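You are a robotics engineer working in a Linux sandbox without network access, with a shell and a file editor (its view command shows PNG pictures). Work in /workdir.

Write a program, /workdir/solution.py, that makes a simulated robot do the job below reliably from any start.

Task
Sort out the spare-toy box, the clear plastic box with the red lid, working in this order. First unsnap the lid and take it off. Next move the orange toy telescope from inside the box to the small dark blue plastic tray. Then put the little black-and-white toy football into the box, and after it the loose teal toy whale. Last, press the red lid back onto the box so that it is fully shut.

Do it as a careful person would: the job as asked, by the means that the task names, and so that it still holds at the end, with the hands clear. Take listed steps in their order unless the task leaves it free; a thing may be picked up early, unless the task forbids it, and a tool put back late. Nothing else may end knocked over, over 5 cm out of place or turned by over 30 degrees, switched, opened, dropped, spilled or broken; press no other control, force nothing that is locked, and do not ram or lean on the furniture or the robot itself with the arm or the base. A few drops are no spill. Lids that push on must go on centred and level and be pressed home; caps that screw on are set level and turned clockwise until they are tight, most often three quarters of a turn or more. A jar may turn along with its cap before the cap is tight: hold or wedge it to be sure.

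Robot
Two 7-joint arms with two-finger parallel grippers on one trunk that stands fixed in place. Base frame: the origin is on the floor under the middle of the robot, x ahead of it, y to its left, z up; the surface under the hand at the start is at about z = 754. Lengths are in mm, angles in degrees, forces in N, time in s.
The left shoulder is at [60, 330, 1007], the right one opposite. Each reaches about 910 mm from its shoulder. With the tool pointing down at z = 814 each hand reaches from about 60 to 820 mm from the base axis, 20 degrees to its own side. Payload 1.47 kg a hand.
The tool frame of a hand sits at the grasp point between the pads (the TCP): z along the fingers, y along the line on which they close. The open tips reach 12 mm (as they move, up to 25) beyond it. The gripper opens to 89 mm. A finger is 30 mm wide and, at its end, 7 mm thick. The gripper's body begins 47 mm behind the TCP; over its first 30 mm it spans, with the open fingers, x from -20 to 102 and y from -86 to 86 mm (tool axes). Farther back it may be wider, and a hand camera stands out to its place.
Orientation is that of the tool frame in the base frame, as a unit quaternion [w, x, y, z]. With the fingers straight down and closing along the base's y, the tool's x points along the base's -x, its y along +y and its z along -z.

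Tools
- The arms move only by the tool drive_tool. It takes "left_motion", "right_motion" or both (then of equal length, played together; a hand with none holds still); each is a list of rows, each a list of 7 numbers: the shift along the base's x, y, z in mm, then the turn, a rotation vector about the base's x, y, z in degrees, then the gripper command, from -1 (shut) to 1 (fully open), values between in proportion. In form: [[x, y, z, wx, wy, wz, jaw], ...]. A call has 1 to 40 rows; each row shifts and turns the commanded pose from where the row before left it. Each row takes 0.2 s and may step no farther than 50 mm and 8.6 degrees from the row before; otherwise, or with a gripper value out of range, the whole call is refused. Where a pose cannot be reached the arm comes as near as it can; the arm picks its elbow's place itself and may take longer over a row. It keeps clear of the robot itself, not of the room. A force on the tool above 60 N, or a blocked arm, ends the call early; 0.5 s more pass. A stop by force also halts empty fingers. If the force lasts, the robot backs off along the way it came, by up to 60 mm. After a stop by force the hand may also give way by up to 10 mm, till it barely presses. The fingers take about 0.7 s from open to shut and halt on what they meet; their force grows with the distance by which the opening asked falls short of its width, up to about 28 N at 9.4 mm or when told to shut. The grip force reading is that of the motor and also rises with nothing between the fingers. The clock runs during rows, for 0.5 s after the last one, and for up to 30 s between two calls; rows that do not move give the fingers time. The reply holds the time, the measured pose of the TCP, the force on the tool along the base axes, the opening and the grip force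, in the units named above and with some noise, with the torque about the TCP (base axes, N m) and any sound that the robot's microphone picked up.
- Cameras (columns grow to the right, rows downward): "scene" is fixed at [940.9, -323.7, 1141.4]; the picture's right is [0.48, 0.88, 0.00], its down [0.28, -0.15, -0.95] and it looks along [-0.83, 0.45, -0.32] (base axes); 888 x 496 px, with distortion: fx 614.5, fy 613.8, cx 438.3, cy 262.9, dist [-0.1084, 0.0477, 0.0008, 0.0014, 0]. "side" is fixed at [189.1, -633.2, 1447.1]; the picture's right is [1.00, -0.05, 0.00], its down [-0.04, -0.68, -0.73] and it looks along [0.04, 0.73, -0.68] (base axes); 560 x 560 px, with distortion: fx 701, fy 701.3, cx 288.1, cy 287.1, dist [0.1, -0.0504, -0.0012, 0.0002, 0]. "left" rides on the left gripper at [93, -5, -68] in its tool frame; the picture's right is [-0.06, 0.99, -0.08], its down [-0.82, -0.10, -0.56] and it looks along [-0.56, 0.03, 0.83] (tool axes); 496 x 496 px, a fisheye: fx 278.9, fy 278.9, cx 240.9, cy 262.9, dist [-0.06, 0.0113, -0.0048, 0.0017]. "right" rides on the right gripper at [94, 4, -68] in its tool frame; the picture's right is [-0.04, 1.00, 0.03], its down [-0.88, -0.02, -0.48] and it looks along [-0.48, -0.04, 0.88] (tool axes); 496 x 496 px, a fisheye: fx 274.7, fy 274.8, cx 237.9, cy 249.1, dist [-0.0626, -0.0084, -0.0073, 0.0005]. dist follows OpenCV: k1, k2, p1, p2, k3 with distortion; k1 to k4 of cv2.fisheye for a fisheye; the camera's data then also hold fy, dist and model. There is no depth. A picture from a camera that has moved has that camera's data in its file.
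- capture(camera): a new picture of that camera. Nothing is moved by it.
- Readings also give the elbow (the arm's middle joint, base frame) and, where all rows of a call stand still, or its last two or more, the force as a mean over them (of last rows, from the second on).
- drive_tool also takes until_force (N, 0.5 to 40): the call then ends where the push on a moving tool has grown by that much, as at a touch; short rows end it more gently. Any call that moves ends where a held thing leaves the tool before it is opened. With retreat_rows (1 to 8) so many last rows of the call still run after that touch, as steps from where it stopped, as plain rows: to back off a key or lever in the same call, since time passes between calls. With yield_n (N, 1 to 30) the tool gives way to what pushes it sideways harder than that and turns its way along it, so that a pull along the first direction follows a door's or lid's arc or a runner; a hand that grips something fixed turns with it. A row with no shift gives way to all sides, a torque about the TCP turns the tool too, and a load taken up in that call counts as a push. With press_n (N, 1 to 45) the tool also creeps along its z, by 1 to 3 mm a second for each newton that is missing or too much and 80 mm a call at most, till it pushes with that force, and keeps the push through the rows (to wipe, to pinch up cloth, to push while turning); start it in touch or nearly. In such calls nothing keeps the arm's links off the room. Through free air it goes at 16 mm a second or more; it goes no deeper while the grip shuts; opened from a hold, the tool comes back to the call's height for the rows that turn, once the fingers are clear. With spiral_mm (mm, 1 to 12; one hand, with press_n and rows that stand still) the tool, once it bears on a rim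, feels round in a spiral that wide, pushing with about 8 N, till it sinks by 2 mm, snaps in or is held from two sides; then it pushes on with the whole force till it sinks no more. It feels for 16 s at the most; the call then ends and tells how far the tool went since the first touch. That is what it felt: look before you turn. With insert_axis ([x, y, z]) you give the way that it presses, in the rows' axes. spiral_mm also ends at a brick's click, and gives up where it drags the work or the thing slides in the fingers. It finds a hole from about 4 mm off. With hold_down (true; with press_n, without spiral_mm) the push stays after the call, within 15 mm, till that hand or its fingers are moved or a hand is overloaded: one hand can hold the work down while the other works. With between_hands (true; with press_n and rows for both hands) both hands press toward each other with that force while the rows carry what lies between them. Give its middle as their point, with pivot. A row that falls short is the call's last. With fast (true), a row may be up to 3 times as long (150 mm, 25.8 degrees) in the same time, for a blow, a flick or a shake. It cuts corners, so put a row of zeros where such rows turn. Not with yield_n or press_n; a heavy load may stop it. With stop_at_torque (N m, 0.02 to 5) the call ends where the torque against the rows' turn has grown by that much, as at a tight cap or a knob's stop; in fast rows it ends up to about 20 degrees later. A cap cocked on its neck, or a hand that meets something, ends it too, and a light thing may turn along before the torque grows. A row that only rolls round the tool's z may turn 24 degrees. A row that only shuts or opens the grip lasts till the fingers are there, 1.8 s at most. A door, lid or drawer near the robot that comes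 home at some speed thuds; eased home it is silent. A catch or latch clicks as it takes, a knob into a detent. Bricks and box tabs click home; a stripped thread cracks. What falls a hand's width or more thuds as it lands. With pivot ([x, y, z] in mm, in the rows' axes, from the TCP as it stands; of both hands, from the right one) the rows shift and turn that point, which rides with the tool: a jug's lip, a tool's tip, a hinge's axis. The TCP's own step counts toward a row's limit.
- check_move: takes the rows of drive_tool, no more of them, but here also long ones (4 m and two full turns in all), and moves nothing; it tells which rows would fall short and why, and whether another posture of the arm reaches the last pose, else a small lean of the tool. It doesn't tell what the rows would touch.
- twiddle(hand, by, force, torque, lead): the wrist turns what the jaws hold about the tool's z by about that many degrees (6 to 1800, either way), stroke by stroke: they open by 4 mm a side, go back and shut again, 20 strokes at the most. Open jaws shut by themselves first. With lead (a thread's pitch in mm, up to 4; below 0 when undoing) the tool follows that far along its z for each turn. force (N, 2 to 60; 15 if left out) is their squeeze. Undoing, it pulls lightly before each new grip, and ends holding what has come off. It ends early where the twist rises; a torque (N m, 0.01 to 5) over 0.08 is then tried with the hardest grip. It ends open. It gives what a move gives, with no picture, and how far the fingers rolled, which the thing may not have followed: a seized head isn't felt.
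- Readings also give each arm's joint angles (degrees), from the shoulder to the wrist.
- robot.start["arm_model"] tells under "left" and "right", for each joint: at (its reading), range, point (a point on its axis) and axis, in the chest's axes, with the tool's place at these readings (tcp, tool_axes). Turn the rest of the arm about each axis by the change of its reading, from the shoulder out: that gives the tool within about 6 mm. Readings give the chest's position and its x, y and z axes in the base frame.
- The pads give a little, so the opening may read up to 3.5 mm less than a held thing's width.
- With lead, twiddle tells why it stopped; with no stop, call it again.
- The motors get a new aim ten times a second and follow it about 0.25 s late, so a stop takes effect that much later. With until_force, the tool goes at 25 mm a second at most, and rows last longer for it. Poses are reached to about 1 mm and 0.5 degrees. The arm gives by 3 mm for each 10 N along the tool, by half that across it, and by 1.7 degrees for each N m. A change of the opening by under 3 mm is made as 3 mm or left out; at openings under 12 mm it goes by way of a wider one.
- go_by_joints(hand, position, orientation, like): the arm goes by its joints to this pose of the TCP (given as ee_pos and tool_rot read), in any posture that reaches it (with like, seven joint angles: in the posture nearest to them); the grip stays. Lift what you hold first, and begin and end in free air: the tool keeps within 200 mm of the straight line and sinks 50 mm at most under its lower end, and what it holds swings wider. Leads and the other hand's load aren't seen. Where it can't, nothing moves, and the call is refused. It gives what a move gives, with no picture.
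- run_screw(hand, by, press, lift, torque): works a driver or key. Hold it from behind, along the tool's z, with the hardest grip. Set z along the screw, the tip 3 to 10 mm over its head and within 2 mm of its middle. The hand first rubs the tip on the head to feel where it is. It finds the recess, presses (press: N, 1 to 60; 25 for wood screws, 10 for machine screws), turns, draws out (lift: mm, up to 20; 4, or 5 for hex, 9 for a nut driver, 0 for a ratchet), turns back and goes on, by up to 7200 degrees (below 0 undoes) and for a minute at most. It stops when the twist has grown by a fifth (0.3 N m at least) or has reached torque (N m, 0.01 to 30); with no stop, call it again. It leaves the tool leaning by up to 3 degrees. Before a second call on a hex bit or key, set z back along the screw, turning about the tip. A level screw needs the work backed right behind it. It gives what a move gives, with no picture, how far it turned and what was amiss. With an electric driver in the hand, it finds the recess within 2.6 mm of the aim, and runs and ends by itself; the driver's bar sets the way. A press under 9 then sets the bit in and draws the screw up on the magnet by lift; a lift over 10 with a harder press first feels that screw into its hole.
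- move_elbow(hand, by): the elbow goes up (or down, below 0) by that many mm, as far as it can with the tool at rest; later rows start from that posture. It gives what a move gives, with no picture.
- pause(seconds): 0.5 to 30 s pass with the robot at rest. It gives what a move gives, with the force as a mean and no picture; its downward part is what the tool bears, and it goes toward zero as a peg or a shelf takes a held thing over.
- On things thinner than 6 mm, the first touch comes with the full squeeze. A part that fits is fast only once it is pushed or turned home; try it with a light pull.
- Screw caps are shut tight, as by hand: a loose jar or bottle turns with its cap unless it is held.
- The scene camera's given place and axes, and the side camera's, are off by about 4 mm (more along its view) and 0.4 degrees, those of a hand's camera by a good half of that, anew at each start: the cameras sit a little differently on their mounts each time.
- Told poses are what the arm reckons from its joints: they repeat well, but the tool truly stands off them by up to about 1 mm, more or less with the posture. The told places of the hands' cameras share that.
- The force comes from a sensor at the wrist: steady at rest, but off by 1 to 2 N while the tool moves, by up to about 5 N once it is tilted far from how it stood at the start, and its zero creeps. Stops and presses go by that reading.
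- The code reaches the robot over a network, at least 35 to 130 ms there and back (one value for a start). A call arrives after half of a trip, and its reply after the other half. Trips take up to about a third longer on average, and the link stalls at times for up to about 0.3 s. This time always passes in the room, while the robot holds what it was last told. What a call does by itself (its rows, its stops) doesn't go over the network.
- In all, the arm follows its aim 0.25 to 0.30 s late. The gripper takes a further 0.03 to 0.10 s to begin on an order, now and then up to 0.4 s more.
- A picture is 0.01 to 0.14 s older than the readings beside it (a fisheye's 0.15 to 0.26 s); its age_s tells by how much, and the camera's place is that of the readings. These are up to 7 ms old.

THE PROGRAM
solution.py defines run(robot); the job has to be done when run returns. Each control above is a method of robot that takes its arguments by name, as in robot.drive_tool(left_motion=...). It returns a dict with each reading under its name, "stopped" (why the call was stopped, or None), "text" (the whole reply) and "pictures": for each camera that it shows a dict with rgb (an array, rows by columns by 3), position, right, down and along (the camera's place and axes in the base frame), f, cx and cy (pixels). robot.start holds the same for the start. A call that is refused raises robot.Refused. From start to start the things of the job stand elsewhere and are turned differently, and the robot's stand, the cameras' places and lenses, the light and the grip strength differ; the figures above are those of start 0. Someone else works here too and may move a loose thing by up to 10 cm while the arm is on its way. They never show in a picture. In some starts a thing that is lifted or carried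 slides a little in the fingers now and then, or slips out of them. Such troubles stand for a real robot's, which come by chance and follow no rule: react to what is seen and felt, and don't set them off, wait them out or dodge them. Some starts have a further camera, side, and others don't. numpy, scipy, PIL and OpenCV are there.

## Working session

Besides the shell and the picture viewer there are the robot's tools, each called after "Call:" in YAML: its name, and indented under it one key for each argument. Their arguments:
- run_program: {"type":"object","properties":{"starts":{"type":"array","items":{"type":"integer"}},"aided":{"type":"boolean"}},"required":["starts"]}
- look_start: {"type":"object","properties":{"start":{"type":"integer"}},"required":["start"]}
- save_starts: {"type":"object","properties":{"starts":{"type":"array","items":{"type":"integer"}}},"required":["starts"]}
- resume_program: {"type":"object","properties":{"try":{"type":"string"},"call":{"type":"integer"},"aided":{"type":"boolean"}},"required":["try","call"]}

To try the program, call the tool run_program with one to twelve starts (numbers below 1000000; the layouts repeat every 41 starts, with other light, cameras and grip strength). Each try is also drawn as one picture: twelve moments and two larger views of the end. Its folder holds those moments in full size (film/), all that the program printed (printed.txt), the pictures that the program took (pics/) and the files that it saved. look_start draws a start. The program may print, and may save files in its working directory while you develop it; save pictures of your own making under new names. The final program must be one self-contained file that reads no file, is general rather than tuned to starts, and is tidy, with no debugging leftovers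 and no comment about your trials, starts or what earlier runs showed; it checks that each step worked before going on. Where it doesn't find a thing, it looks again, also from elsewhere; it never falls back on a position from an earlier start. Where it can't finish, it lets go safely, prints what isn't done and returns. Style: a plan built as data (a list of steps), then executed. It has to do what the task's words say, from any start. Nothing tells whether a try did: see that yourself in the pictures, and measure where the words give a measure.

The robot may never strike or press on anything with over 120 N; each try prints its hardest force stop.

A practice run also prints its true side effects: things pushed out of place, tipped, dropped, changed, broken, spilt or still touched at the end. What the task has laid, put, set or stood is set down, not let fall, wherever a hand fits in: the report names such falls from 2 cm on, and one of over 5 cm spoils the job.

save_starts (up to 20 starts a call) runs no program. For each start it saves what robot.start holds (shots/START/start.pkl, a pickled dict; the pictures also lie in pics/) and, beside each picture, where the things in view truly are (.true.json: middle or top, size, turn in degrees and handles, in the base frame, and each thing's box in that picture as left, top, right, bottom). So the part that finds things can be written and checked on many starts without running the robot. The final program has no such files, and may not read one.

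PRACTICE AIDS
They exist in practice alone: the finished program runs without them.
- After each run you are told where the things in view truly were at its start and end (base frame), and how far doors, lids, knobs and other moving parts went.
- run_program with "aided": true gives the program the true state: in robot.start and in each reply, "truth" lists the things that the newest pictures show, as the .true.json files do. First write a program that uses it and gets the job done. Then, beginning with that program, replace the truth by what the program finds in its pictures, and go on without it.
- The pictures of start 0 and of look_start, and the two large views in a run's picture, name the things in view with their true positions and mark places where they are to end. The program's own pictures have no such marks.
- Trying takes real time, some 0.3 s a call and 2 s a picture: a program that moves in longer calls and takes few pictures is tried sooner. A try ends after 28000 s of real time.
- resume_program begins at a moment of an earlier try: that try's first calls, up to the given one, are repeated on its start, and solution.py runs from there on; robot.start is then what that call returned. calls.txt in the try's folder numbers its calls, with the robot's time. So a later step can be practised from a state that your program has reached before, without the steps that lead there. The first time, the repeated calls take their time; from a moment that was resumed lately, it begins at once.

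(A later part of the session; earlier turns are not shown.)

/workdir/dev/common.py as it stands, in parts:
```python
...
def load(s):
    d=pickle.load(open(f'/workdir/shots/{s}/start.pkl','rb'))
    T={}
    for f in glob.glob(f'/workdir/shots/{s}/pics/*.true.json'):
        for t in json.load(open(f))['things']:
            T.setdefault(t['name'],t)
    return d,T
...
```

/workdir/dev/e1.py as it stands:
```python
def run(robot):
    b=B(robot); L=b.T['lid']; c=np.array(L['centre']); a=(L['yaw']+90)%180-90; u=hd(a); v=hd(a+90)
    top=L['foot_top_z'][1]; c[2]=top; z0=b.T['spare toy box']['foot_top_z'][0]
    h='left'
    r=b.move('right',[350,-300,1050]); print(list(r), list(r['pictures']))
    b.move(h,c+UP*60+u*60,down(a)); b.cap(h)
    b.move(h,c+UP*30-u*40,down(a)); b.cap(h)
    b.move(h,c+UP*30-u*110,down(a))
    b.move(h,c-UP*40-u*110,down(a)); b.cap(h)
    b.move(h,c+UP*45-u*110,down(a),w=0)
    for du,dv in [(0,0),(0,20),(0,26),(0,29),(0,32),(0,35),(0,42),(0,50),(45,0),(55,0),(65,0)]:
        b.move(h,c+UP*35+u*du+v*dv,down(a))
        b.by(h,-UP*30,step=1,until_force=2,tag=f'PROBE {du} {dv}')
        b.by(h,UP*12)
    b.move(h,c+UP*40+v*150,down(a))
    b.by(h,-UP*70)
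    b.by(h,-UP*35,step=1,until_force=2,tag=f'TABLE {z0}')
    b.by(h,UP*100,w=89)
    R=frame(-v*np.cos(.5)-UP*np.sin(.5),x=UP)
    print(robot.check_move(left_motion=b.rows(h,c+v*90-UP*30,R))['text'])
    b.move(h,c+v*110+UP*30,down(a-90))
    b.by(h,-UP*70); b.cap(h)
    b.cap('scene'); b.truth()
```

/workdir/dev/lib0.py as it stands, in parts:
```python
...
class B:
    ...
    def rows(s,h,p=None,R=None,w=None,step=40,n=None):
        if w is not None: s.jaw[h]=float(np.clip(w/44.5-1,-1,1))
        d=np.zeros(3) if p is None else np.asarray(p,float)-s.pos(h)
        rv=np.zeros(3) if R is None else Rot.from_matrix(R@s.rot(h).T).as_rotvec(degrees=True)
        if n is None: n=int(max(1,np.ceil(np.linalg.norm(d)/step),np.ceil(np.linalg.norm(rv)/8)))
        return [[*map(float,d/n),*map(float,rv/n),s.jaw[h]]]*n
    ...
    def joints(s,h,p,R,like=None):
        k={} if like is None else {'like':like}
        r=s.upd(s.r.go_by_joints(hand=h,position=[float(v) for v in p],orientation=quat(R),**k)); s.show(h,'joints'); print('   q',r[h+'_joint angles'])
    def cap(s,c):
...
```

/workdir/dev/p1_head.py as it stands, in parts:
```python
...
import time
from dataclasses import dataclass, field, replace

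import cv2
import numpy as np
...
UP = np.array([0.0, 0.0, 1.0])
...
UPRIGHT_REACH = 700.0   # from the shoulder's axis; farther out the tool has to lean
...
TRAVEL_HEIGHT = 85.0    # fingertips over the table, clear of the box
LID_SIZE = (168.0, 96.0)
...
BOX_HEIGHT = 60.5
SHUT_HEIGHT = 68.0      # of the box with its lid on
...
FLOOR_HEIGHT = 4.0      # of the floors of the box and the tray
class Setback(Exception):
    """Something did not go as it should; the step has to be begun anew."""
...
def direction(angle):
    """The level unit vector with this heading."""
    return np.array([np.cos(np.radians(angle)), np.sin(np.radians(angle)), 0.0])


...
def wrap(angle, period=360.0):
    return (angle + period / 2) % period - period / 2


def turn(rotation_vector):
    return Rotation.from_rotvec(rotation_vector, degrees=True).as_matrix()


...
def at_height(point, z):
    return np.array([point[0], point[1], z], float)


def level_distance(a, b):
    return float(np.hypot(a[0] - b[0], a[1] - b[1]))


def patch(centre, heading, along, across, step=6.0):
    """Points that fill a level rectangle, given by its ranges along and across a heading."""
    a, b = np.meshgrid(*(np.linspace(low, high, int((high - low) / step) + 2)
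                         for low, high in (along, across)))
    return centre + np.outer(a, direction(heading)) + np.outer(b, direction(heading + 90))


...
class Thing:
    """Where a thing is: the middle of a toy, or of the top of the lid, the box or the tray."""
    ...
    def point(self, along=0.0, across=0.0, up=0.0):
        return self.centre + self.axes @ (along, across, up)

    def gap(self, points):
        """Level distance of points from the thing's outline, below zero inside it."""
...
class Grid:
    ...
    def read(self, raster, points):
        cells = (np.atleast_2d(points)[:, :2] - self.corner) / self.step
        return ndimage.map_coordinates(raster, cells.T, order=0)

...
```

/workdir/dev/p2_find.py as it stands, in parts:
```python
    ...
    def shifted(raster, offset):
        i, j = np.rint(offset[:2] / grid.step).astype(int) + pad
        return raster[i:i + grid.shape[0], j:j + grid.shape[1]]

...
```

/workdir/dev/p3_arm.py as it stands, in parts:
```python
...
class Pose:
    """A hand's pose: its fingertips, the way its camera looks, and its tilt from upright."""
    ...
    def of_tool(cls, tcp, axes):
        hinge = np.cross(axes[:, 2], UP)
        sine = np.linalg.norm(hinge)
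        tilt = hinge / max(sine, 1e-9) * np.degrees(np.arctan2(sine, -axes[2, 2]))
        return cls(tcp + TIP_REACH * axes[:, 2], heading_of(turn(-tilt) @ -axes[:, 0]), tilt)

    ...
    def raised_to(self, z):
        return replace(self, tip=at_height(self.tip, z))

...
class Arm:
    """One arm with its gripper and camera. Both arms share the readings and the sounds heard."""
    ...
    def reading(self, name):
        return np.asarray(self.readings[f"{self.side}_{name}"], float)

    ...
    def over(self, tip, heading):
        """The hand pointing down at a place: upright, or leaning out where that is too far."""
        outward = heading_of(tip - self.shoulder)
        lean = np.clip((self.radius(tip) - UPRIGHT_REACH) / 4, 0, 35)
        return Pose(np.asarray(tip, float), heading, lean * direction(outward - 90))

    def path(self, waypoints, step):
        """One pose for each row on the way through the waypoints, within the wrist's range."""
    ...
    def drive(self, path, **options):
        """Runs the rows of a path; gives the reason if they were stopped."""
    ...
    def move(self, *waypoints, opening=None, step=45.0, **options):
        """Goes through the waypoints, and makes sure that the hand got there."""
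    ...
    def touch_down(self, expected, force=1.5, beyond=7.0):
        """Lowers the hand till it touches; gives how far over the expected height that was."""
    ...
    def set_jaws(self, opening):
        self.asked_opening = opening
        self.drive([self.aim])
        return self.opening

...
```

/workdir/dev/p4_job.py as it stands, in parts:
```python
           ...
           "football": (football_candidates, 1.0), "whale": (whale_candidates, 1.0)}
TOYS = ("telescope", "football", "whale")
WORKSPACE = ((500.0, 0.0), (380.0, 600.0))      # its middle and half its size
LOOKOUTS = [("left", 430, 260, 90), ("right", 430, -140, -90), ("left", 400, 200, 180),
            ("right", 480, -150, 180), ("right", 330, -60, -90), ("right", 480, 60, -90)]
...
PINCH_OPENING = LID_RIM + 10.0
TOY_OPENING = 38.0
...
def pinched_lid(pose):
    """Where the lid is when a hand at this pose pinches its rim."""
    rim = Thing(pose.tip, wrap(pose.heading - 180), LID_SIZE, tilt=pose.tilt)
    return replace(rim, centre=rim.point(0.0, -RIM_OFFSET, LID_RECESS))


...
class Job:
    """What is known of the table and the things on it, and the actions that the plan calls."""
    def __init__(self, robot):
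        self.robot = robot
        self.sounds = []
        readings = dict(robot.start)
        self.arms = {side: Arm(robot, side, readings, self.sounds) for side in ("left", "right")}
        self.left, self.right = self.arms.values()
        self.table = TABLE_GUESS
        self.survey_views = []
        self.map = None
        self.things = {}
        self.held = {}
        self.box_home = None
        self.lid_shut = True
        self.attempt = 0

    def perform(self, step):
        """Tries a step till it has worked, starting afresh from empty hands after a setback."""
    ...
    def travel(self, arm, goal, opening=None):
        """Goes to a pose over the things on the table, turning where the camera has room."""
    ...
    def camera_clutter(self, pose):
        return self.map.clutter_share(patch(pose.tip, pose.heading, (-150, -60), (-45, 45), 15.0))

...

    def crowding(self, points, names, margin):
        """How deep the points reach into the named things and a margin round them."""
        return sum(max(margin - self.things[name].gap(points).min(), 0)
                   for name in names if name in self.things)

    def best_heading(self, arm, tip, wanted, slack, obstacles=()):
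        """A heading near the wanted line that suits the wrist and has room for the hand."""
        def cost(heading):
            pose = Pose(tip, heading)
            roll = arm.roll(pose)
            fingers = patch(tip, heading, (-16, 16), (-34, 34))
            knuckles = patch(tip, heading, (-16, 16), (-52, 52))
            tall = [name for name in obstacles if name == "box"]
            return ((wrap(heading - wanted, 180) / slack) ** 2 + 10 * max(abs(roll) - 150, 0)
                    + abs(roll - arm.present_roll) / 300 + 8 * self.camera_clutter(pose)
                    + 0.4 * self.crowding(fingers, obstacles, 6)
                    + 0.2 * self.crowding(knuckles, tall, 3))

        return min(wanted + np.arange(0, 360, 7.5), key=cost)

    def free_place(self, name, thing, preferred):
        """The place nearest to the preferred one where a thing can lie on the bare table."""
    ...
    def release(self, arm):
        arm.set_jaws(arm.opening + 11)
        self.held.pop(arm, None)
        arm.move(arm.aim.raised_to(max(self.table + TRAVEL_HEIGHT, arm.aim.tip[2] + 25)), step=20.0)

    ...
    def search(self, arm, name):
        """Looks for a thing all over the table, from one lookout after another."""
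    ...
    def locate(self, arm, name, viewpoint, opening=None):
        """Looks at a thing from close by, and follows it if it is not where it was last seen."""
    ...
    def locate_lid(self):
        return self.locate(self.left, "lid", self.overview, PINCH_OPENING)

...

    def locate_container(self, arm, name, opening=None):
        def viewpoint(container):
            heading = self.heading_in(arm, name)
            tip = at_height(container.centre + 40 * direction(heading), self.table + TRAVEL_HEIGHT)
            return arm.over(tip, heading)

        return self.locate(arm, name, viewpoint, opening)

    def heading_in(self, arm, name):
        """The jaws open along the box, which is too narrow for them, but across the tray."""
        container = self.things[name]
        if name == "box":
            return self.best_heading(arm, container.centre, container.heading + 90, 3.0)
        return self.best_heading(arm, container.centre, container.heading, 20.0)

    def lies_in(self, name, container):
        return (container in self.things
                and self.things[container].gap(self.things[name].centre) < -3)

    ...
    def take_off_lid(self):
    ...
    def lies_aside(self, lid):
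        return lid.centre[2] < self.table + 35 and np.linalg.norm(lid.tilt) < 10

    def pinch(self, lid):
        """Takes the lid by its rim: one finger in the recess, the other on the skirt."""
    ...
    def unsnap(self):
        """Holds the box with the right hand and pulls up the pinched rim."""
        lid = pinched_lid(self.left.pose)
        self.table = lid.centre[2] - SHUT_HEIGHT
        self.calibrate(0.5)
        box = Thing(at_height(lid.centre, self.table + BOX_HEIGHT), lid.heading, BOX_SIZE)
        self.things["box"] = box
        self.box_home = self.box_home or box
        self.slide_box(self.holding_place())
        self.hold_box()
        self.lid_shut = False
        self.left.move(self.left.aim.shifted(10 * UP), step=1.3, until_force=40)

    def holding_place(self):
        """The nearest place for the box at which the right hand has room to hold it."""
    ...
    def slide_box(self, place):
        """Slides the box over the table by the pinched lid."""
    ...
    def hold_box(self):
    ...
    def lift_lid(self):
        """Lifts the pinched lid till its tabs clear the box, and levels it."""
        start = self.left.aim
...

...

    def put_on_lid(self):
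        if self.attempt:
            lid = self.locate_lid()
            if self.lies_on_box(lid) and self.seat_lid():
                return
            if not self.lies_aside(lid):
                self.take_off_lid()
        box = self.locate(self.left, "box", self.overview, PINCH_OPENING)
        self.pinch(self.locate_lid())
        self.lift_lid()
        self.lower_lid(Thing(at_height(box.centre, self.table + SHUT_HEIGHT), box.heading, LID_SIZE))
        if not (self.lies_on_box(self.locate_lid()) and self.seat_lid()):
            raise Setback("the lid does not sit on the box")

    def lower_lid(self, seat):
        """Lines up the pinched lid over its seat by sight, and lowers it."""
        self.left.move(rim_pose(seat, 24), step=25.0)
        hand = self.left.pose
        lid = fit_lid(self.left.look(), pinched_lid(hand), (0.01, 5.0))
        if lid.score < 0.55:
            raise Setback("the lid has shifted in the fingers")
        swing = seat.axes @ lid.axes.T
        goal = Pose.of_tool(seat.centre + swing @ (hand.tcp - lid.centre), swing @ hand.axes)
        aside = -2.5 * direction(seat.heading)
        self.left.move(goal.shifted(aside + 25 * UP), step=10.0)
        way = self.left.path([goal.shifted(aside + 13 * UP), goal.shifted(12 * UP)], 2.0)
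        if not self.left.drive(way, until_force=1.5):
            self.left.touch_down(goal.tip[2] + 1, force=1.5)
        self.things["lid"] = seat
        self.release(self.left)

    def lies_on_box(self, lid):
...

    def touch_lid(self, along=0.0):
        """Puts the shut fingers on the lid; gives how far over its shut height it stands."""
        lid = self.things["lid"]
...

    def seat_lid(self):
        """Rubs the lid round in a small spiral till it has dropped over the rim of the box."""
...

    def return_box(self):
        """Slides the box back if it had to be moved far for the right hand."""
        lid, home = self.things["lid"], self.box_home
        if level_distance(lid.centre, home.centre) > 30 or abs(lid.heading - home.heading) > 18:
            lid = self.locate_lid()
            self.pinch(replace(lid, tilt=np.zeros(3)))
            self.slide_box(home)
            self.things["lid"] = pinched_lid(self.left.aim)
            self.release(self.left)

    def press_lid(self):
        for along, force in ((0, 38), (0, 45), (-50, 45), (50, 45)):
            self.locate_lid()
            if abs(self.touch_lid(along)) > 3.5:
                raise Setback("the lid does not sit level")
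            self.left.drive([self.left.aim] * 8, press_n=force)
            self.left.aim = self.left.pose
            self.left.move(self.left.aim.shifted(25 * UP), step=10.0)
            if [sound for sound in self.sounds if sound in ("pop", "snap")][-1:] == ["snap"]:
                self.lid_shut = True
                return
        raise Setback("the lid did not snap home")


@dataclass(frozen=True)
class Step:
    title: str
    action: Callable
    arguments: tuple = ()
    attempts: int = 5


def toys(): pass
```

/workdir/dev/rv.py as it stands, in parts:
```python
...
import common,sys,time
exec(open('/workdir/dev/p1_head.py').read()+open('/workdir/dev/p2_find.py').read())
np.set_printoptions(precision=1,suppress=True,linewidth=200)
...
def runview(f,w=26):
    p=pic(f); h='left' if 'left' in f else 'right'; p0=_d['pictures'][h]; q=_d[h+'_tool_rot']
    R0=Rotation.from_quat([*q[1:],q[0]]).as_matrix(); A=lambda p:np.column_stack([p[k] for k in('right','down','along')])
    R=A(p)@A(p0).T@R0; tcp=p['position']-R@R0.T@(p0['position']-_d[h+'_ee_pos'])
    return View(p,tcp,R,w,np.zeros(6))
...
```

```bash
cd /workdir/dev && python3 - <<'E'
s=open('p4_job.py').read()
s=s[:s.index("    def put_on_lid(self):")]+'''    def shut_box(self):
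        if not (self.attempt and self.lies_on_box(self.locate_lid()) and self.seat_lid()):
            self.put_on_lid()
        self.return_box()
        self.press_lid()

    def put_on_lid(self):
        if not self.lies_aside(self.things["lid"]):
            self.take_off_lid()
        box = self.locate(self.left, "box", self.overview, PINCH_OPENING)
        self.pinch(self.locate_lid())
        self.lift_lid()
        self.lower_lid(Thing(at_height(box.centre, self.table + SHUT_HEIGHT), box.heading, LID_SIZE))
        if not (self.lies_on_box(self.locate_lid()) and self.seat_lid()):
            raise Setback("the lid does not sit on the box")

'''+s[s.index("    def lower_lid("):s.index("    def return_box")]+'''    def return_box(self):
        """Slides the box back, if it had to be moved far to be held and its place is free."""
        home, held_at = self.box_home, self.box_held_at
        far = (level_distance(held_at.centre, home.centre) > 32
               or abs(held_at.heading - home.heading) > 18)
        still_there = level_distance(self.things["lid"].centre, held_at.centre) < 25
        free = not self.crowding(patch(home.centre, home.heading, (-75, 75), (-38, 38)), ["tray"], 0)
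        if far and still_there and free:
            self.pinch(replace(self.locate_lid(), tilt=np.zeros(3)))
            self.slide_box(home)
            self.things["lid"] = pinched_lid(self.left.aim)
            self.release(self.left)
            self.locate_lid()

    def press_lid(self):
        for along, force in ((0, 40), (0, 45), (-50, 45), (50, 45)):
            if abs(self.touch_lid(along)) > 3.5:
                raise Setback("the lid does not sit level")
            self.left.drive([self.left.aim] * 10, press_n=force)
            self.left.move(self.left.pose.shifted(20 * UP), step=6.0)
            if [sound for sound in self.sounds if sound in ("pop", "snap")][-1:] == ["snap"]:
                self.lid_shut = True
                return
        raise Setback("the lid did not snap home")

    # ---- the toys

    def move_toy(self, name, container):
        if name == "telescope" and not self.attempt:
            box = self.things["box"]
            self.things[name] = replace(box, heading=box.heading + 90)
        for sought in (name, container):
            if sought not in self.things:
                self.search(self.right, sought)
        ends = self.things[name].centre, self.things[container].centre
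        reaches = [max(map(arm.radius, ends)) for arm in (self.left, self.right)]
        arm = self.right if reaches[1] < max(reaches[0], UPRIGHT_REACH) else self.left
        self.pick(arm, name)
        self.put(arm, name, container)
        self.locate_container(arm, container)
        self.spot(name, [self.view], self.things[container].centre, 130)
        if not self.lies_in(name, container):
            raise Setback(f"the {name} is not in the {container}")

    def pick(self, arm, name):
        def grip_heading(toy):
            slack = 300.0 if name == "football" else 12.0
            obstacles = [other for other in self.things if other != name]
            return self.best_heading(arm, toy.centre + toy.bulk, toy.heading, slack, obstacles)

        def viewpoint(toy):
            return self.peering_pose(arm, toy, grip_heading(toy))

        toy = self.locate(arm, name, viewpoint, TOY_OPENING)
        if "box" in self.things and self.things["box"].gap(toy.centre) < 100:
            self.spot("box", [self.view], toy.centre, 160)
        floor = self.table + FLOOR_HEIGHT * any(self.lies_in(name, c) for c in CONTAINERS)
        tip = at_height(toy.centre + toy.bulk, self.table + BOX_HEIGHT + 12)
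        arm.move(arm.over(tip, grip_heading(toy)))
        if arm.touch_down(floor) > 6:
            arm.move(arm.aim.raised_to(self.table + TRAVEL_HEIGHT), step=20.0)
            raise Setback(f"the fingers did not get down beside the {name}")
        arm.move(arm.aim.shifted(1.5 * UP))
        if arm.set_jaws(0) < 7:
            self.release(arm)
            raise Setback(f"the fingers missed the {name}")
        self.held[arm] = name
        arm.move(arm.aim.raised_to(self.table + TRAVEL_HEIGHT), step=15.0)

    def put(self, arm, name, container):
        for _ in range(3):
            place = self.locate_container(arm, container)
            inmates = [toy for toy in TOYS if toy != name and toy in self.things
                       and self.lies_in(toy, container)]
            for toy in inmates:
                self.spot(toy, [self.view], place.centre, 90)
            spots = [place.point(along) for along in ((-30, 30) if container == "box" else (0,))]
            spot = min(spots, key=lambda spot: self.crowding(spot[None], inmates, 60))
            tip = at_height(spot, self.table + BOX_HEIGHT + 12)
            arm.move(arm.over(tip, self.heading_in(arm, container)))
            if arm.touch_down(self.table + FLOOR_HEIGHT + 1.5) < 7:
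                self.things[name] = replace(self.things[name], centre=arm.aim.tip)
                self.release(arm)
                return
            arm.move(arm.aim.raised_to(self.table + TRAVEL_HEIGHT), step=15.0)
        raise Setback(f"there is no room for the {name} in the {container}")

    def set_toy_aside(self, arm, name):
        toy = self.things[name]
        toy.centre = self.free_place(name, replace(toy, size=(70.0, 70.0)), toy.centre)
        heading = self.best_heading(arm, toy.centre, 0.0, 300.0)
        self.travel(arm, arm.over(at_height(toy.centre, self.table + TRAVEL_HEIGHT), heading))
        arm.touch_down(self.table + 1.5)
        self.release(arm)


# -------------------------------------------------------------------------------------- plan

@dataclass(frozen=True)
class Step:
    title: str
    action: Callable
    arguments: tuple = ()
    attempts: int = 6


PLAN = [
    Step("look over the table", Job.survey, attempts=2),
    Step("unsnap the lid and take it off", Job.take_off_lid),
    Step("move the telescope to the tray", Job.move_toy, ("telescope", "tray")),
    Step("put the football into the box", Job.move_toy, ("football", "box")),
    Step("put the whale into the box", Job.move_toy, ("whale", "box")),
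    Step("press the lid back onto the box", Job.shut_box),
]
FINISH = Step("take the hands clear", Job.withdraw, attempts=3)


def run(robot):
    job = Job(robot)
    undone = list(itertools.dropwhile(job.perform, PLAN))
    if not job.perform(FINISH):
        undone.append(FINISH)
    for step in undone:
        print(f"Not done: {step.title}")
'''
s=s.replace('''TOYS = ("telescope", "football", "whale")
''','''TOYS = ("telescope", "football", "whale")
CONTAINERS = ("box", "tray")
''')
s=s.replace('''        self.box_home = None
''','''        self.view = None
        self.box_home = None
        self.box_held_at = None
''')
s=s.replace('''        self.slide_box(self.holding_place())
        self.hold_box()
        self.lid_shut = False
        self.left.move(self.left.aim.shifted(10 * UP), step=1.3, until_force=40)
''','''        self.box_held_at = self.holding_place()
        self.slide_box(self.box_held_at)
        self.hold_box()
        pull = self.left.path([self.left.aim.shifted(12 * UP)], 1.3)
        stopped = self.left.drive(pull, until_force=40)
        self.lid_shut = bool(stopped) and "pop" not in self.sounds
        if stopped:
            raise Setback(f"the left arm was {stopped}")
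''')
s=s.replace('''            heading = self.heading_in(arm, name)
            tip = at_height(container.centre + 40 * direction(heading), self.table + TRAVEL_HEIGHT)
            return arm.over(tip, heading)

        return self.locate(arm, name, viewpoint, opening)
''','''            return self.peering_pose(arm, container, self.heading_in(arm, name))

        return self.locate(arm, name, viewpoint)

    def peering_pose(self, arm, thing, heading):
        """The hand a little past a thing, so that its camera looks down on it steeply."""
        tip = at_height(thing.centre + 40 * direction(heading), self.table + TRAVEL_HEIGHT)
        return arm.over(tip, heading)
''').replace("def locate_container(self, arm, name, opening=None):","def locate_container(self, arm, name):")
old=s[s.index("    def crowding("):s.index("    def best_heading")]
s=s.replace(old,'''    def crowding(self, points, names, margin):
        """How deep the points reach into the named things and a margin round them."""
        return sum(max(margin - self.things[name].gap(points).min(), 0)
                   for name in names if name in self.things)

''')
old=s[s.index("        def cost(heading):"):s.index("        return min(wanted + np.arange")]
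s=s.replace(old,'''        around = [name for name in obstacles if name in CONTAINERS and self.things[name].gap(tip) < 0]
        beside = [name for name in obstacles if name not in around]

        def cost(heading):
            pose = Pose(tip, heading)
            roll = arm.roll(pose)
            fingers = patch(tip, heading, (-16, 16), (-32, 32))
            knuckles = patch(tip, heading, (-16, 16), (-52, 52))
            squeeze = (self.crowding(fingers, beside, 6)
                       + 0.5 * self.crowding(knuckles, {"box"} & set(beside), 3)
                       + sum(max(self.things[name].gap(fingers).max() + 14, 0) for name in around))
            return ((wrap(heading - wanted, 180) / slack) ** 2 + 0.4 * squeeze
                    + 8 * self.camera_clutter(pose) + 10 * max(abs(roll) - 150, 0)
                    + abs(roll - arm.present_roll) / 300)

''')
open('p4_job.py','w').write(s)
s=open('p1_head.py').read()
s=s.replace("from dataclasses import dataclass, field, replace\n","from dataclasses import dataclass, field, replace\nfrom typing import Callable\n")
open('p1_head.py','w').write(s)
E
cat > p9_log.py <<'E'


# ==== development logging ====
import builtins as _b, pickle as _pk, traceback as _tb, sys as _sys
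np.set_printoptions(precision=1, suppress=True, linewidth=250)
_T = {}; _V = []; _N = [0]
_NAMES = {'lid': 'lid', 'box': 'spare toy box', 'tray': 'toy tray', 'telescope': 'toy telescope', 'football': 'toy football', 'whale': 'toy whale'}
def _log(*a):
    with open('log.txt', 'a') as f: _b.print(*a, file=f)
def print(*a):
    _log('!!!!', *a); _b.print(*[str(x)[:130] for x in a])
def _who():
    f = _sys._getframe(); o = []
    while f:
        if f.f_code.co_name in vars(Job) and f.f_code.co_name != 'perform': o.append(f.f_code.co_name)
        f = f.f_back
    return '<'.join(o[:2])
_take = Arm.take_in
def _take_in(s, r):
    _take(s, r); _N[0] += 1
    tr = r.get('truth') or []
    if isinstance(tr, dict): tr = tr.get('things', [])
    for t in tr:
        if t['name'] in _NAMES.values():
            t = dict(t); t['c'] = np.array(t.get('centre', t.get('top')), float); o = _T.get(t['name'])
            if o is None or np.linalg.norm(o['c'] - t['c']) > 2.5 or abs(o.get('tilt', 0) - t.get('tilt', 0)) > 1.5 and t['name'] == 'lid':
                _log('      TRUTH', t['name'], t['c'], t['yaw'], t.get('tilt'), t.get('foot_top_z'))
            _T[t['name']] = t
    if not r.get('pictures'):
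        ex = [l[:110] for l in r['text'].split('\n') if not l.startswith(('left_', 'right_', 'chest', 'time_s', 'left joints', 'right joints', 'stopped in')) and l]
        st = r['stopped'] or ''
        _log(_N[0], r['time_s'], _who(), s.side[0].upper(), s.pose.tip, f'h{s.pose.heading:.0f} F', s.reading('contact_force'), f'w{s.opening} q', np.rint(s.reading('joint angles')).astype(int), 'TOUCH' if 'force on the tool changed' in st else st[:90], *ex)
Arm.take_in = _take_in
_look = Arm.look
def _look2(s):
    v = _look(s); v.n = _N[0]
    _V.append(dict(n=_N[0], who=_who(), side=s.side, tcp=v.tcp, axes=v.tool_axes, w=s.opening, mount=s.mount.copy(), table=_J[0].table, truth=dict(_T), things=_pk.loads(_pk.dumps({k: vars(t) for k, t in _J[0].things.items()}))))
    _log(_N[0], 'LOOK #%d' % (len(_V) - 1), s.side)
    return v
Arm.look = _look2
def _err(name, t):
    o = f'{name} {t.centre} h{t.heading:.1f} tilt{t.tilt[:2]} s{t.score:.2f}'
    T = _T.get(_NAMES[name])
    if T: o += f" ERR {t.centre[:2] - T['c'][:2]} {wrap(t.heading - T['yaw'], 180):.1f}"
    return o
_spot = Job.spot
def _spot2(s, name, *a):
    t = _spot(s, name, *a); _log('      spot', _err(name, t) if t else name + ' NONE'); return t
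Job.spot = _spot2
_fit = fit_lid
def fit_lid(view, lid, *a):
    t = _fit(view, lid, *a)
    if a: _log('      fit', _err('lid', t), 'moved', t.centre - lid.centre)
    return t
_J = []
_perform = Job.perform
def _perform2(s, step):
    _J[:] = [s]; _log('==== ', step.title)
    try: return _perform(s, step)
    except Exception: _log(_tb.format_exc()); raise
    finally:
        _log('     table', round(s.table, 1), 'mounts', s.left.mount, s.right.mount)
        _pk.dump(dict(views=_V, map=s.map and {k: np.packbits(v) for k, v in vars(s.map).items() if k != 'grid'}), open('views.pkl', 'wb'))
Job.perform = _perform2
E
cat > mk <<'E'
#!/bin/bash
cd /workdir/dev
cat p1_head.py <(echo) p2_find.py p3_arm.py p4_job.py > full.py
if [ "$1" = clean ]; then cp full.py ../solution.py; else cat full.py p9_log.py $@ > ../solution.py; fi
python3 -c "import sys; sys.dont_write_bytecode=True; sys.path.insert(0,'..'); import solution"; wc -l full.py
E
chmod +x mk; ./mk; cat lg; cat e7.py e8.py; ./lg 010 | tail -22 | cut -c1-200
```

```text
1264 full.py
#!/bin/bash
date; cat /workdir/runs/$1*/log.txt | sed 's/stopped in row.*as mu.\{0,2\} \(\[\]\)\?/TOUCH/; s/None \[\]//; s/, / /g; s/\.0\b//g'
def run(robot):
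    b=B(robot); h='left'; a=-7; u=hd(a); v=hd(a+90); c=np.array([442,119,759.]); g=np.array([446.7,161.4,848])
    b.jaw[h]=26/44.5-1
    tilt=Rot.from_rotvec(v*np.radians(3.3)).as_matrix()
    b.move(h,b.pos(h)+u*1.5,tilt@down(a+180),w=21)
    b.by(h,-UP*20,step=1.5,until_force=2,tag='touch')
    b.by(h,-UP*.7)
    b.move(h,w=0,tag='shut'); b.cap(h); b.truth('lid')
    b.by(h,UP*15); b.move(h,b.pos(h)+UP*65,down(a+180)); b.cap(h); b.truth('lid')
    b.move(h,g+UP*30,step=40); b.cap(h); b.truth()
    if b.s['left_gripper_width']<5: return
    d=np.array(b.T['spare toy box']['centre'])-b.T['lid']['centre']; d[2]=-10
    b.by(h,d)
    b.by(h,-UP*26,step=1.5,until_force=3,tag='on box'); b.cap(h); b.truth()
    b.move(h,w=26); b.cap(h); b.truth()
    b.by(h,UP*15); b.move(h,c+UP*105,w=0)
    b.by(h,-UP*30,step=1.5,until_force=2,tag='touch')
    for i in range(6): b.by(h,-UP*1.5,n=2)
    b.cap(h); b.truth()
def run(robot):
    b=B(robot); h='left'; a=-7; u=hd(a); v=hd(a+90); c=np.array([442,119,759.]); g=np.array([446.7,161.4,848])
    b.jaw[h]=26/44.5-1
    tilt=Rot.from_rotvec(v*np.radians(3.3)).as_matrix()
    b.move(h,b.pos(h)+u*1.5,tilt@down(a+180),w=21)
    b.by(h,-UP*20,step=1.5,until_force=2,tag='touch')
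    b.by(h,-UP*.7)
    b.move(h,w=0,tag='shut'); b.cap(h); b.truth('lid')
    b.by(h,UP*15); b.move(h,b.pos(h)+UP*65,down(a+180)); b.cap(h); b.truth('lid')
    b.move(h,g+UP*30,step=40); b.cap(h); b.truth()
    if b.s['left_gripper_width']<5: return
    d=np.array(b.T['spare toy box']['centre'])-b.T['lid']['centre']; d[2]=-10
    b.by(h,d)
    p0=b.pos(h)-UP*5
    for du,dv in [(0,0),(0,1.5),(0,-1.5),(0,3),(0,-3),(2,0),(-2,0),(4,0),(-4,0),(0,0)]:
        b.move(h,p0+u*du+v*dv+UP*6); b.cap(h); b.truth()
        b.by(h,-UP*25,step=1.5,until_force=6,tag=f'ON {du} {dv}'); b.cap(h); b.truth()
        b.by(h,UP*(p0[2]+6-b.pos(h)[2]),n=3)
        if b.s['left_gripper_width']<5: return
    b.by(h,-UP*25,step=1.5,until_force=6,tag=f'ON')
    b.move(h,w=26); b.cap(h); b.truth()
    b.by(h,UP*15); b.move(h,c+UP*100,w=0)
    b.by(h,-UP*30,step=1.5,until_force=2,tag='touch')
    for f in (20,25,30,35,40,45):
        b.move(h,n=5,press_n=f,tag=f'PRESS {f}')
    b.cap(h); b.truth()
 left 115 p [447.8 161.6 868.8] F [-0.1 0.1 -0.5] T [-0.01 -0.02 0] w 12 g 19.6 
   TRUTH spare toy box [442 121 789] 174 0 [759 819]
   TRUTH lid [442 119 842] 173 4 [829 855]
ON 0 0 left 117.8 p [447.9 161.5 858.4] F [-0.1 0 0.3] T [0 -0.08 0] w 12 g 20.4 TOUCH
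   TRUTH spare toy box [442 121 789] 174 0 [759 819]
   TRUTH lid [443 119 831] 173 4 [819 844]
 left 119.2 p [447.6 162.1 868.7] F [-0.3 0.1 -0.5] T [0 -0.06 0.01] w 12 g 19.6 
ON left 121.9 p [448.6 161.8 858.4] F [-0.2 -0.1 0.4] T [0 -0.07 0] w 12 g 19.4 TOUCH
 left 123 p [447.6 161.3 858.2] F [-0.3 0.1 -0.1] T [-0.01 -0.04 0.01] w 26.3 g 0 
   TRUTH spare toy box [442 121 789] 173 0 [759 819]
   TRUTH lid [442 121 819] 174 0 [811 828]
 left 123.9 p [447.7 162.5 873] F [-0.2 0 -0.1] T [-0.01 -0.04 0] w 26 g 0.1 
 left 125 p [442 118.4 859.2] F [-0.1 0.2 -0.1] T [-0.02 -0.02 0] w 0 g 15.1 
touch left 127.5 p [442.1 118 847.8] F [-0.1 0.1 0.3] T [-0.02 -0.03 0.02] w 0 g 14 TOUCH
PRESS 20 left 129.2 p [442.8 117.6 847.2] F [-6.7 4.3 20.3] T [0.07 0.21 -0.08] w 0 g 13.6 
PRESS 25 left 130.8 p [443.3 117.3 847.1] F [-8.5 5.2 24.6] T [0.13 0.26 -0.05] w 0 g 13.7 
PRESS 30 left 132.4 p [444 116.8 847] F [-9.1 5.5 29.4] T [0.13 0.31 -0.02] w 0 g 13.9 
PRESS 35 left 134.1 p [444.3 116.8 845.9] F [-11.5 5.4 34.1] T [0.1 0.4 0.02] w 0 g 13.8 None ['heard: snap']
PRESS 40 left 135.7 p [444.8 116.2 845.9] F [-11.5 7 39.4] T [0.16 0.45 -0.02] w 0 g 14.2 
PRESS 45 left 137.4 p [445.2 115.9 845.7] F [-12.8 7.9 45.2] T [0.19 0.54 -0.02] w 0 g 13.9 
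   TRUTH spare toy box [445 119 789] 174 0 [759 819]
   TRUTH lid [445 119 818] 174 0 [810 827]
```

```bash
cd /workdir/dev && cat > mock.py <<'E'
from common import *
import common,sys
exec(open('full.py').read())
np.set_printoptions(precision=0,suppress=True,linewidth=200)
time.sleep=lambda s:0
class Fake:
    class Refused(Exception): pass
    def __init__(s,d): s.start=d; s.r=dict(d); s.t=0; s.n=0; s.pics=0; s.maxroll=0
    def drive_tool(s,**k):
        h='left' if 'left_motion' in k else 'right'; rows=np.array(k[h+'_motion']); assert 1<=len(rows)<=40
        assert np.linalg.norm(rows[:,:3],axis=1).max()<=50 and np.linalg.norm(rows[:,3:6],axis=1).max()<=8.6,rows
        p=np.array(s.r[h+'_ee_pos']); R=Rotation.from_quat(np.roll(s.r[h+'_tool_rot'],-1)).as_matrix(); st=None; arm=J.arms[h]; q=s.r[h+'_joint angles'][-1]*arm.sign
        for r in rows:
            p=p+r[:3]; R=turn(r[3:6])@R; s.t+=.2; q+=wrap(arm.roll(Pose.of_tool(p,R))-q)
            if s.n>3: s.maxroll=max(s.maxroll,abs(q))
            if k.get('until_force') and s.exp is not None and Pose.of_tool(p,R).tip[2]<=s.exp: st='force changed'; break
        s.t+=.7; s.n+=1; w=(r[6]+1)*44.5
        f=sys._getframe(3).f_code.co_name
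        if w==0: w={'pinch':12,'hold_box':78,'pick':18}.get(f,s.r[h+'_gripper_width'] if arm in J.held else 0)
        s.r.update({h+'_ee_pos':p,h+'_tool_rot':np.roll(Rotation.from_matrix(R).as_quat(),1),h+'_gripper_width':w,h+'_joint angles':[q*arm.sign],'stopped':st,'text':'heard: snap' if k.get('press_n',0)>30 else ''})
        return s.r
    exp=None
    def capture(s,camera): s.pics+=1; s.t+=.5; return s.r
_td=Arm.touch_down
def td(s,e,**k):
    s.robot.exp=e
    try: return _td(s,e,**k)
    finally: s.robot.exp=None
Arm.touch_down=td
fit_lid=lambda v,l,*a:replace(l,score=1)
_TM=TableMap
TableMap=lambda V,g,z:_TM(V[:2],g,z)
_cal=calibrate
calibrate=lambda V,M,g,t,dd:_cal(V[:2],M,g,z0,.3)
def spot(s,name,*a):
    if name in s.things and name!='telescope': return s.things[name]
    if name=='telescope': s.things[name].size=(66,21); return s.things[name]
    t=T[{'lid':'lid'}.get(name,'toy '+name)]; c=np.array(t.get('centre',t.get('top')))
    if name=='lid': c[2]=z0+68
    s.things[name]=Thing(c,wrap(t['yaw']+90*(name=='whale'),180),tuple(np.array(sorted(t['size'][:2])[::-1])+14*(name=='tray'))); return s.things[name]
Job.spot=spot
for s in [int(a) for a in sys.argv[1:]] or S:
    d,T=load(s); z0=T['spare toy box']['foot_top_z'][0]; F=Fake(d); J=Job(F); t0=time.time()
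    for st in PLAN+[FINISH]:
        assert J.perform(st)
        if st is PLAN[1]: b=J.things['box']; park=((J.things['lid'].centre-b.centre)@b.axes)[:2]
    print(s,'slide',(J.box_held_at.centre-J.box_home.centre)[:2],round(J.box_held_at.heading-J.box_home.heading),'park',park,'t',round(F.t),F.n,F.pics,'roll',round(F.maxroll),'cpu',round(time.time()-t0,1))
E
python3 mock.py
```

```text
0 slide [0. 0.] 0 park [ 37. 187.] t 202 88 22 roll 150 cpu 2.7
1 slide [-15. -30.] 8 park [131. 207.] t 214 100 25 roll 146 cpu 3.1
2 slide [0. 0.] 0 park [ 131. -145.] t 192 88 22 roll 152 cpu 2.2
3 slide [0. 0.] 0 park [  75. -145.] t 201 88 22 roll 140 cpu 2.3
4 slide [0. 0.] 0 park [ 19. 187.] t 189 88 22 roll 136 cpu 2.5
5 slide [0. 0.] 16 park [-38. 207.] t 196 89 22 roll 150 cpu 2.5
6 slide [0. 0.] 0 park [ 75. 187.] t 189 88 22 roll 150 cpu 2.8
7 slide [0. 0.] 0 park [  -0. -126.] t 194 88 22 roll 151 cpu 2.8
8 slide [0. 0.] 0 park [ 131. -126.] t 198 88 22 roll 129 cpu 2.5
9 slide [-30. -75.] 0 park [-56. 128.] t 225 101 25 roll 147 cpu 2.7
10 slide [ 0. 15.] 0 park [112. 148.] t 194 89 22 roll 141 cpu 2.8
11 slide [0. 0.] 8 park [ 94. 187.] t 195 89 22 roll 152 cpu 2.7
12 slide [0. 0.] 8 park [ 19. 207.] t 195 89 22 roll 149 cpu 2.7
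13 slide [0. 0.] 0 park [ 131. -145.] t 204 88 22 roll 146 cpu 2.6
14 slide [-15. -30.] 0 park [ 19. 226.] t 208 100 25 roll 143 cpu 2.8
15 slide [-15.  15.] 0 park [ -0. 135.] t 190 89 22 roll 149 cpu 2.5
16 slide [0. 0.] 8 park [ 113. -145.] t 194 89 22 roll 149 cpu 2.5
17 slide [0. 0.] 8 park [ -38. -145.] t 202 89 22 roll 145 cpu 2.6
18 slide [0. 0.] 0 park [ -0. 187.] t 191 88 22 roll 132 cpu 2.3
19 slide [0. 0.] 0 park [ 94. 207.] t 193 88 22 roll 146 cpu 2.6
20 slide [ 0. 30.] 0 park [  0. 168.] t 193 89 22 roll 147 cpu 2.3
21 slide [-15.   0.] 0 park [ 131. -145.] t 197 89 22 roll 148 cpu 2.4
22 slide [0. 0.] 0 park [ -19. -145.] t 196 88 22 roll 147 cpu 2.5
24 slide [15. 15.] 0 park [131. 128.] t 200 89 22 roll 130 cpu 3.0
25 slide [  0. -15.] 8 park [113. 207.] t 192 89 22 roll 148 cpu 2.6
26 slide [0. 0.] 0 park [ -0. 187.] t 196 88 22 roll 140 cpu 2.3
28 slide [0. 0.] 0 park [150. 168.] t 191 88 22 roll 139 cpu 2.3
29 slide [0. 0.] 0 park [ -56. -145.] t 186 88 22 roll 147 cpu 2.2
```

Call:
run_program:
  starts: [6,12,20]
  aided: true

```text
start 6: the program ran to its end; ended at 309 s after 162 calls; force stops 0; side effects: none; picture: runs/012_start6/film.png
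truly, at the start (base frame, mm): spare toy box middle [442.0, 119.0, 789.0], turned 173.0 degrees; toy telescope middle [442.0, 119.0, 773.0], turned 83.0 degrees; toy tray top [360.0, -126.0, 763.0], turned 166.0 degrees; toy football middle [412.0, -257.0, 767.0], turned -27.0 degrees; spares box top [442.0, 119.0, 763.0], turned 173.0 degrees; toy whale middle [517.0, -102.0, 766.0], turned 149.0 degrees; lid middle [442.0, 119.0, 818.0], turned 173.0 degrees; small tray middle [360.0, -126.0, 771.0], turned 166.0 degrees; ink-stained blank top left dust flap middle [596.0, 405.0, 760.0], turned to -0.0 degrees (shut -30.0, open 110.0); ink-stained blank top lid tab middle [566.0, 437.0, 759.0], turned to 0.0 degrees (shut 0.0, open 90.0); wrapped card stack middle [730.0, 250.0, 792.0], turned 164.0 degrees; wrapped card stack middle [738.0, 170.0, 792.0], turned -107.0 degrees; wrapped card stack middle [730.0, 249.0, 783.0], turned 165.0 degrees; ink-stained blank top lid middle [579.0, 442.0, 759.0], turned to 90.0 degrees (shut 0.0, open 100.0); wrapped card stack middle [738.0, 169.0, 783.0], turned -106.0 degrees; wrapped card stack middle [730.0, 250.0, 774.0], turned 164.0 degrees
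truly, at the end (base frame, mm): spare toy box middle [461.0, 100.0, 789.0], turned 172.0 degrees; toy telescope middle [374.0, -129.0, 773.0], turned -15.0 degrees; toy tray top [360.0, -126.0, 763.0], turned 166.0 degrees; toy football middle [429.0, 105.0, 771.0], turned -81.0 degrees; spares box top [461.0, 100.0, 763.0], turned 172.0 degrees; toy whale middle [491.0, 105.0, 770.0], turned 180.0 degrees; ink-stained blank top lid tab middle [566.0, 437.0, 759.0], turned to 0.0 degrees (shut 0.0, open 90.0); ink-stained blank top right dust flap middle [573.0, 463.0, 760.0], turned to 0.0 degrees (shut -30.0, open 110.0); ink-stained blank top lid middle [579.0, 442.0, 759.0], turned to 90.0 degrees (shut 0.0, open 100.0); mug middle [621.0, -509.0, 809.0], turned 111.0 degrees; ink-stained blank top left dust flap middle [596.0, 405.0, 760.0], turned to -0.0 degrees (shut -30.0, open 110.0); sponge middle [585.0, 590.0, 775.0]; ink-stained blank side panel middle [620.0, 482.0, 760.0], turned to 3.0 degrees (shut 3.0, open 90.0); small tray middle [360.0, -126.0, 771.0], turned 166.0 degrees; ink-stained blank middle [628.0, 461.0, 759.0], turned 111.0 degrees; ink-stained blank front panel middle [635.0, 444.0, 761.0], turned to 3.0 degrees (shut 1.0, open 179.0)
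truly, parts that move: ink-stained blank top left dust flap turns from -30 (shut) to 110 (open) degrees: -0 at the start, -0 to -0 on the way, -0 at the end; ink-stained blank top lid tab turns from 0 (shut) to 90 (open) degrees: 0 at the start, 0 to 0 on the way, 0 at the end; ink-stained blank top lid turns from 0 (shut) to 100 (open) degrees: 90 at the start, 90 to 90 on the way, 90 at the end; ink-stained blank top right dust flap turns from -30 (shut) to 110 (open) degrees: 0 at the start, 0 to 0 on the way, 0 at the end; ink-stained blank barcode panel turns from 1 (shut) to 179 (open) degrees: 3 at the start, 3 to 3 on the way, 3 at the end; ink-stained blank front panel turns from 1 (shut) to 179 (open) degrees: 3 at the start, 3 to 3 on the way, 3 at the end; ink-stained blank side panel turns from 3 (shut) to 90 (open) degrees: 3 at the start, 3 to 3 on the way, 3 at the end
put the whale into the box: the fingers did not get down beside the whale
press the lid back onto the box: the left hand fell short of its aim
press the lid back onto the box: the left hand fell short of its aim
press the lid back onto the box: the left hand fell short of its aim
press the lid back onto the box: the left hand fell short of its aim
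press the lid back onto the box: the left hand fell short of its aim
press the lid back onto the box: the left hand fell short of its aim
Not done: press the lid back onto the box

start 12: the program ran to its end; ended at 399 s after 236 calls; force stops 0; side effects: none; picture: runs/012_start12/film.png
truly, at the start (base frame, mm): spare toy box middle [412.0, 164.0, 780.0], turned 170.0 degrees; toy telescope middle [412.0, 164.0, 764.0], turned 80.0 degrees; toy tray top [403.0, -178.0, 754.0], turned 168.0 degrees; toy football middle [363.0, 49.0, 758.0], turned -143.0 degrees; spares box top [412.0, 164.0, 754.0], turned 170.0 degrees; toy whale middle [422.0, -64.0, 758.0], turned -157.0 degrees; lid middle [412.0, 164.0, 809.0], turned 170.0 degrees; small tray middle [403.0, -178.0, 762.0], turned 168.0 degrees; ink-stained blank top lid tab middle [585.0, 434.0, 750.0], turned to 0.0 degrees (shut 0.0, open 90.0); ink-stained blank top right dust flap middle [569.0, 457.0, 752.0], turned to 0.0 degrees (shut -30.0, open 110.0); ink-stained blank top lid middle [590.0, 447.0, 750.0], turned to 90.0 degrees (shut 0.0, open 100.0); ink-stained blank top left dust flap middle [629.0, 437.0, 751.0], turned to -0.0 degrees (shut -30.0, open 110.0); ink-stained blank side panel middle [585.0, 505.0, 752.0], turned to 3.0 degrees (shut 3.0, open 90.0); wrapped card stack middle [717.0, 272.0, 781.0], turned 159.0 degrees; wrapped card stack middle [716.0, 271.0, 773.0], turned 160.0 degrees; ink-stained blank front panel middle [624.0, 492.0, 752.0], turned to 3.0 degrees (shut 1.0, open 179.0)
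truly, at the end (base frame, mm): spare toy box middle [415.0, 157.0, 780.0], turned 178.0 degrees; toy telescope middle [411.0, -180.0, 764.0], turned -12.0 degrees; toy tray top [403.0, -178.0, 754.0], turned 168.0 degrees; toy football middle [381.0, 159.0, 762.0], turned 127.0 degrees; spares box top [415.0, 157.0, 754.0], turned 178.0 degrees; toy whale middle [446.0, 147.0, 761.0], turned -13.0 degrees; mug middle [586.0, -398.0, 798.0], turned 103.0 degrees; lid middle [415.0, 157.0, 809.0], turned 178.0 degrees; ink-stained blank top right dust flap middle [569.0, 457.0, 752.0], turned to 0.0 degrees (shut -30.0, open 110.0); ink-stained blank top lid tab middle [585.0, 434.0, 750.0], turned to 0.0 degrees (shut 0.0, open 90.0); small tray middle [403.0, -178.0, 762.0], turned 168.0 degrees; ink-stained blank side panel middle [585.0, 505.0, 752.0], turned to 3.0 degrees (shut 3.0, open 90.0); ink-stained blank top lid middle [590.0, 447.0, 750.0], turned to 90.0 degrees (shut 0.0, open 100.0); ink-stained blank middle [606.0, 498.0, 750.0], turned 162.0 degrees; flask cup middle [718.0, -371.0, 982.0], turned 151.0 degrees; ink-stained blank front panel middle [624.0, 492.0, 752.0], turned to 3.0 degrees (shut 1.0, open 179.0)
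truly, parts that move: ink-stained blank top lid tab turns from 0 (shut) to 90 (open) degrees: 0 at the start, 0 to 0 on the way, 0 at the end; ink-stained blank top right dust flap turns from -30 (shut) to 110 (open) degrees: 0 at the start, 0 to 0 on the way, 0 at the end; ink-stained blank top lid turns from 0 (shut) to 100 (open) degrees: 90 at the start, 90 to 90 on the way, 90 at the end; ink-stained blank top left dust flap turns from -30 (shut) to 110 (open) degrees: -0 at the start, -0 to -0 on the way, -0 at the end; ink-stained blank side panel turns from 3 (shut) to 90 (open) degrees: 3 at the start, 3 to 3 on the way, 3 at the end; ink-stained blank front panel turns from 1 (shut) to 179 (open) degrees: 3 at the start, 3 to 3 on the way, 3 at the end; ink-stained blank barcode panel turns from 1 (shut) to 179 (open) degrees: 3 at the start, 3 to 3 on the way, 3 at the end; ink-stained blank bottom flap turns from 0 (shut) to 100 (open) degrees: 90 at the start, 90 to 90 on the way, 90 at the end
put the whale into the box: the right arm was stopped in row 10 (right hand): the held thing left the tool; the commanded pose is 
put the whale into the box: the fingers did not get down beside the whale
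put the whale into the box: the fingers did not get down beside the whale
put the whale into the box: the right hand fell short of its aim
press the lid back onto the box: the lid does not sit on the box
press the lid back onto the box: the left arm was stopped in row 5 (left hand): the held thing left the tool; the commanded pose i
press the lid back onto the box: the left hand fell short of its aim
press the lid back onto the box: the left hand fell short of its aim
press the lid back onto the box: the left hand fell short of its aim
press the lid back onto the box: the left hand fell short of its aim
Not done: press the lid back onto the box

start 20: the program ran to its end; ended at 141 s after 85 calls; force stops 0; side effects: spares box was pushed out of place; picture: runs/012_start20/film.png
truly, at the start (base frame, mm): spare toy box middle [432.0, 127.0, 777.0], turned -172.0 degrees; toy telescope middle [432.0, 127.0, 761.0], turned 98.0 degrees; toy tray top [350.0, -16.0, 751.0], turned -97.0 degrees; toy football middle [461.0, -244.0, 756.0], turned -30.0 degrees; spares box top [432.0, 127.0, 751.0], turned -172.0 degrees; toy whale middle [488.0, -114.0, 755.0], turned -4.0 degrees; lid middle [432.0, 127.0, 806.0], turned -172.0 degrees; small tray middle [350.0, -16.0, 761.0], turned -97.0 degrees; flask cup middle [704.0, -315.0, 979.0], turned 114.0 degrees; wrapped card stack middle [739.0, 190.0, 778.0], turned -107.0 degrees; wrapped card stack middle [731.0, 269.0, 778.0], turned 163.0 degrees; vacuum flask middle [704.0, -315.0, 874.0], turned 114.0 degrees; wrapped card stack middle [738.0, 189.0, 770.0], turned -106.0 degrees; wrapped card stack middle [731.0, 268.0, 770.0], turned 164.0 degrees; ink-stained blank top left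 dust flap middle [551.0, 465.0, 748.0], turned to -0.0 degrees (shut -30.0, open 110.0)
truly, at the end (base frame, mm): spare toy box middle [412.0, 290.0, 777.0], turned -172.0 degrees; toy telescope middle [373.0, 285.0, 761.0], turned 102.0 degrees; toy tray top [350.0, -16.0, 751.0], turned -97.0 degrees; toy football middle [461.0, -244.0, 756.0], turned -30.0 degrees; spares box top [412.0, 290.0, 751.0], turned -172.0 degrees; toy whale middle [488.0, -114.0, 755.0], turned -4.0 degrees; lid middle [412.0, 290.0, 807.0], turned -172.0 degrees; mug middle [655.0, -429.0, 797.0], turned 27.0 degrees; flask cup middle [704.0, -315.0, 979.0], turned 114.0 degrees
truly, parts that move: ink-stained blank top left dust flap turns from -30 (shut) to 110 (open) degrees: -0 at the start, -0 to -0 on the way, -0 at the end; ink-stained blank top lid tab turns from 0 (shut) to 90 (open) degrees: 0 at the start, 0 to 0 on the way, 0 at the end; ink-stained blank front panel turns from 1 (shut) to 179 (open) degrees: 3 at the start, 3 to 3 on the way, 3 at the end; ink-stained blank top lid turns from 0 (shut) to 100 (open) degrees: 90 at the start, 90 to 90 on the way, 90 at the end; ink-stained blank barcode panel turns from 1 (shut) to 179 (open) degrees: 3 at the start, 3 to 3 on the way, 3 at the end; ink-stained blank top right dust flap turns from -30 (shut) to 110 (open) degrees: 0 at the start, 0 to 0 on the way, 0 at the end; ink-stained blank side panel turns from 3 (shut) to 90 (open) degrees: 3 at the start, 3 to 3 on the way, 3 at the end
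unsnap the lid and take it off: the left arm was stopped in row 3 (left hand): the held thing left the tool; the commanded pose is
unsnap the lid and take it off: the left hand fell short of its aim
unsnap the lid and take it off: the left arm was stopped in row 2 (left hand): the held thing left the tool; the commanded pose is
unsnap the lid and take it off: the lid does not lie beside the box
unsnap the lid and take it off: the lid does not lie beside the box
unsnap the lid and take it off: the lid does not lie beside the box
Not done: unsnap the lid and take it off
Not done: move the telescope to the tray
Not done: put the football into the box
Not done: put the whale into the box
Not done: press the lid back onto the box
```

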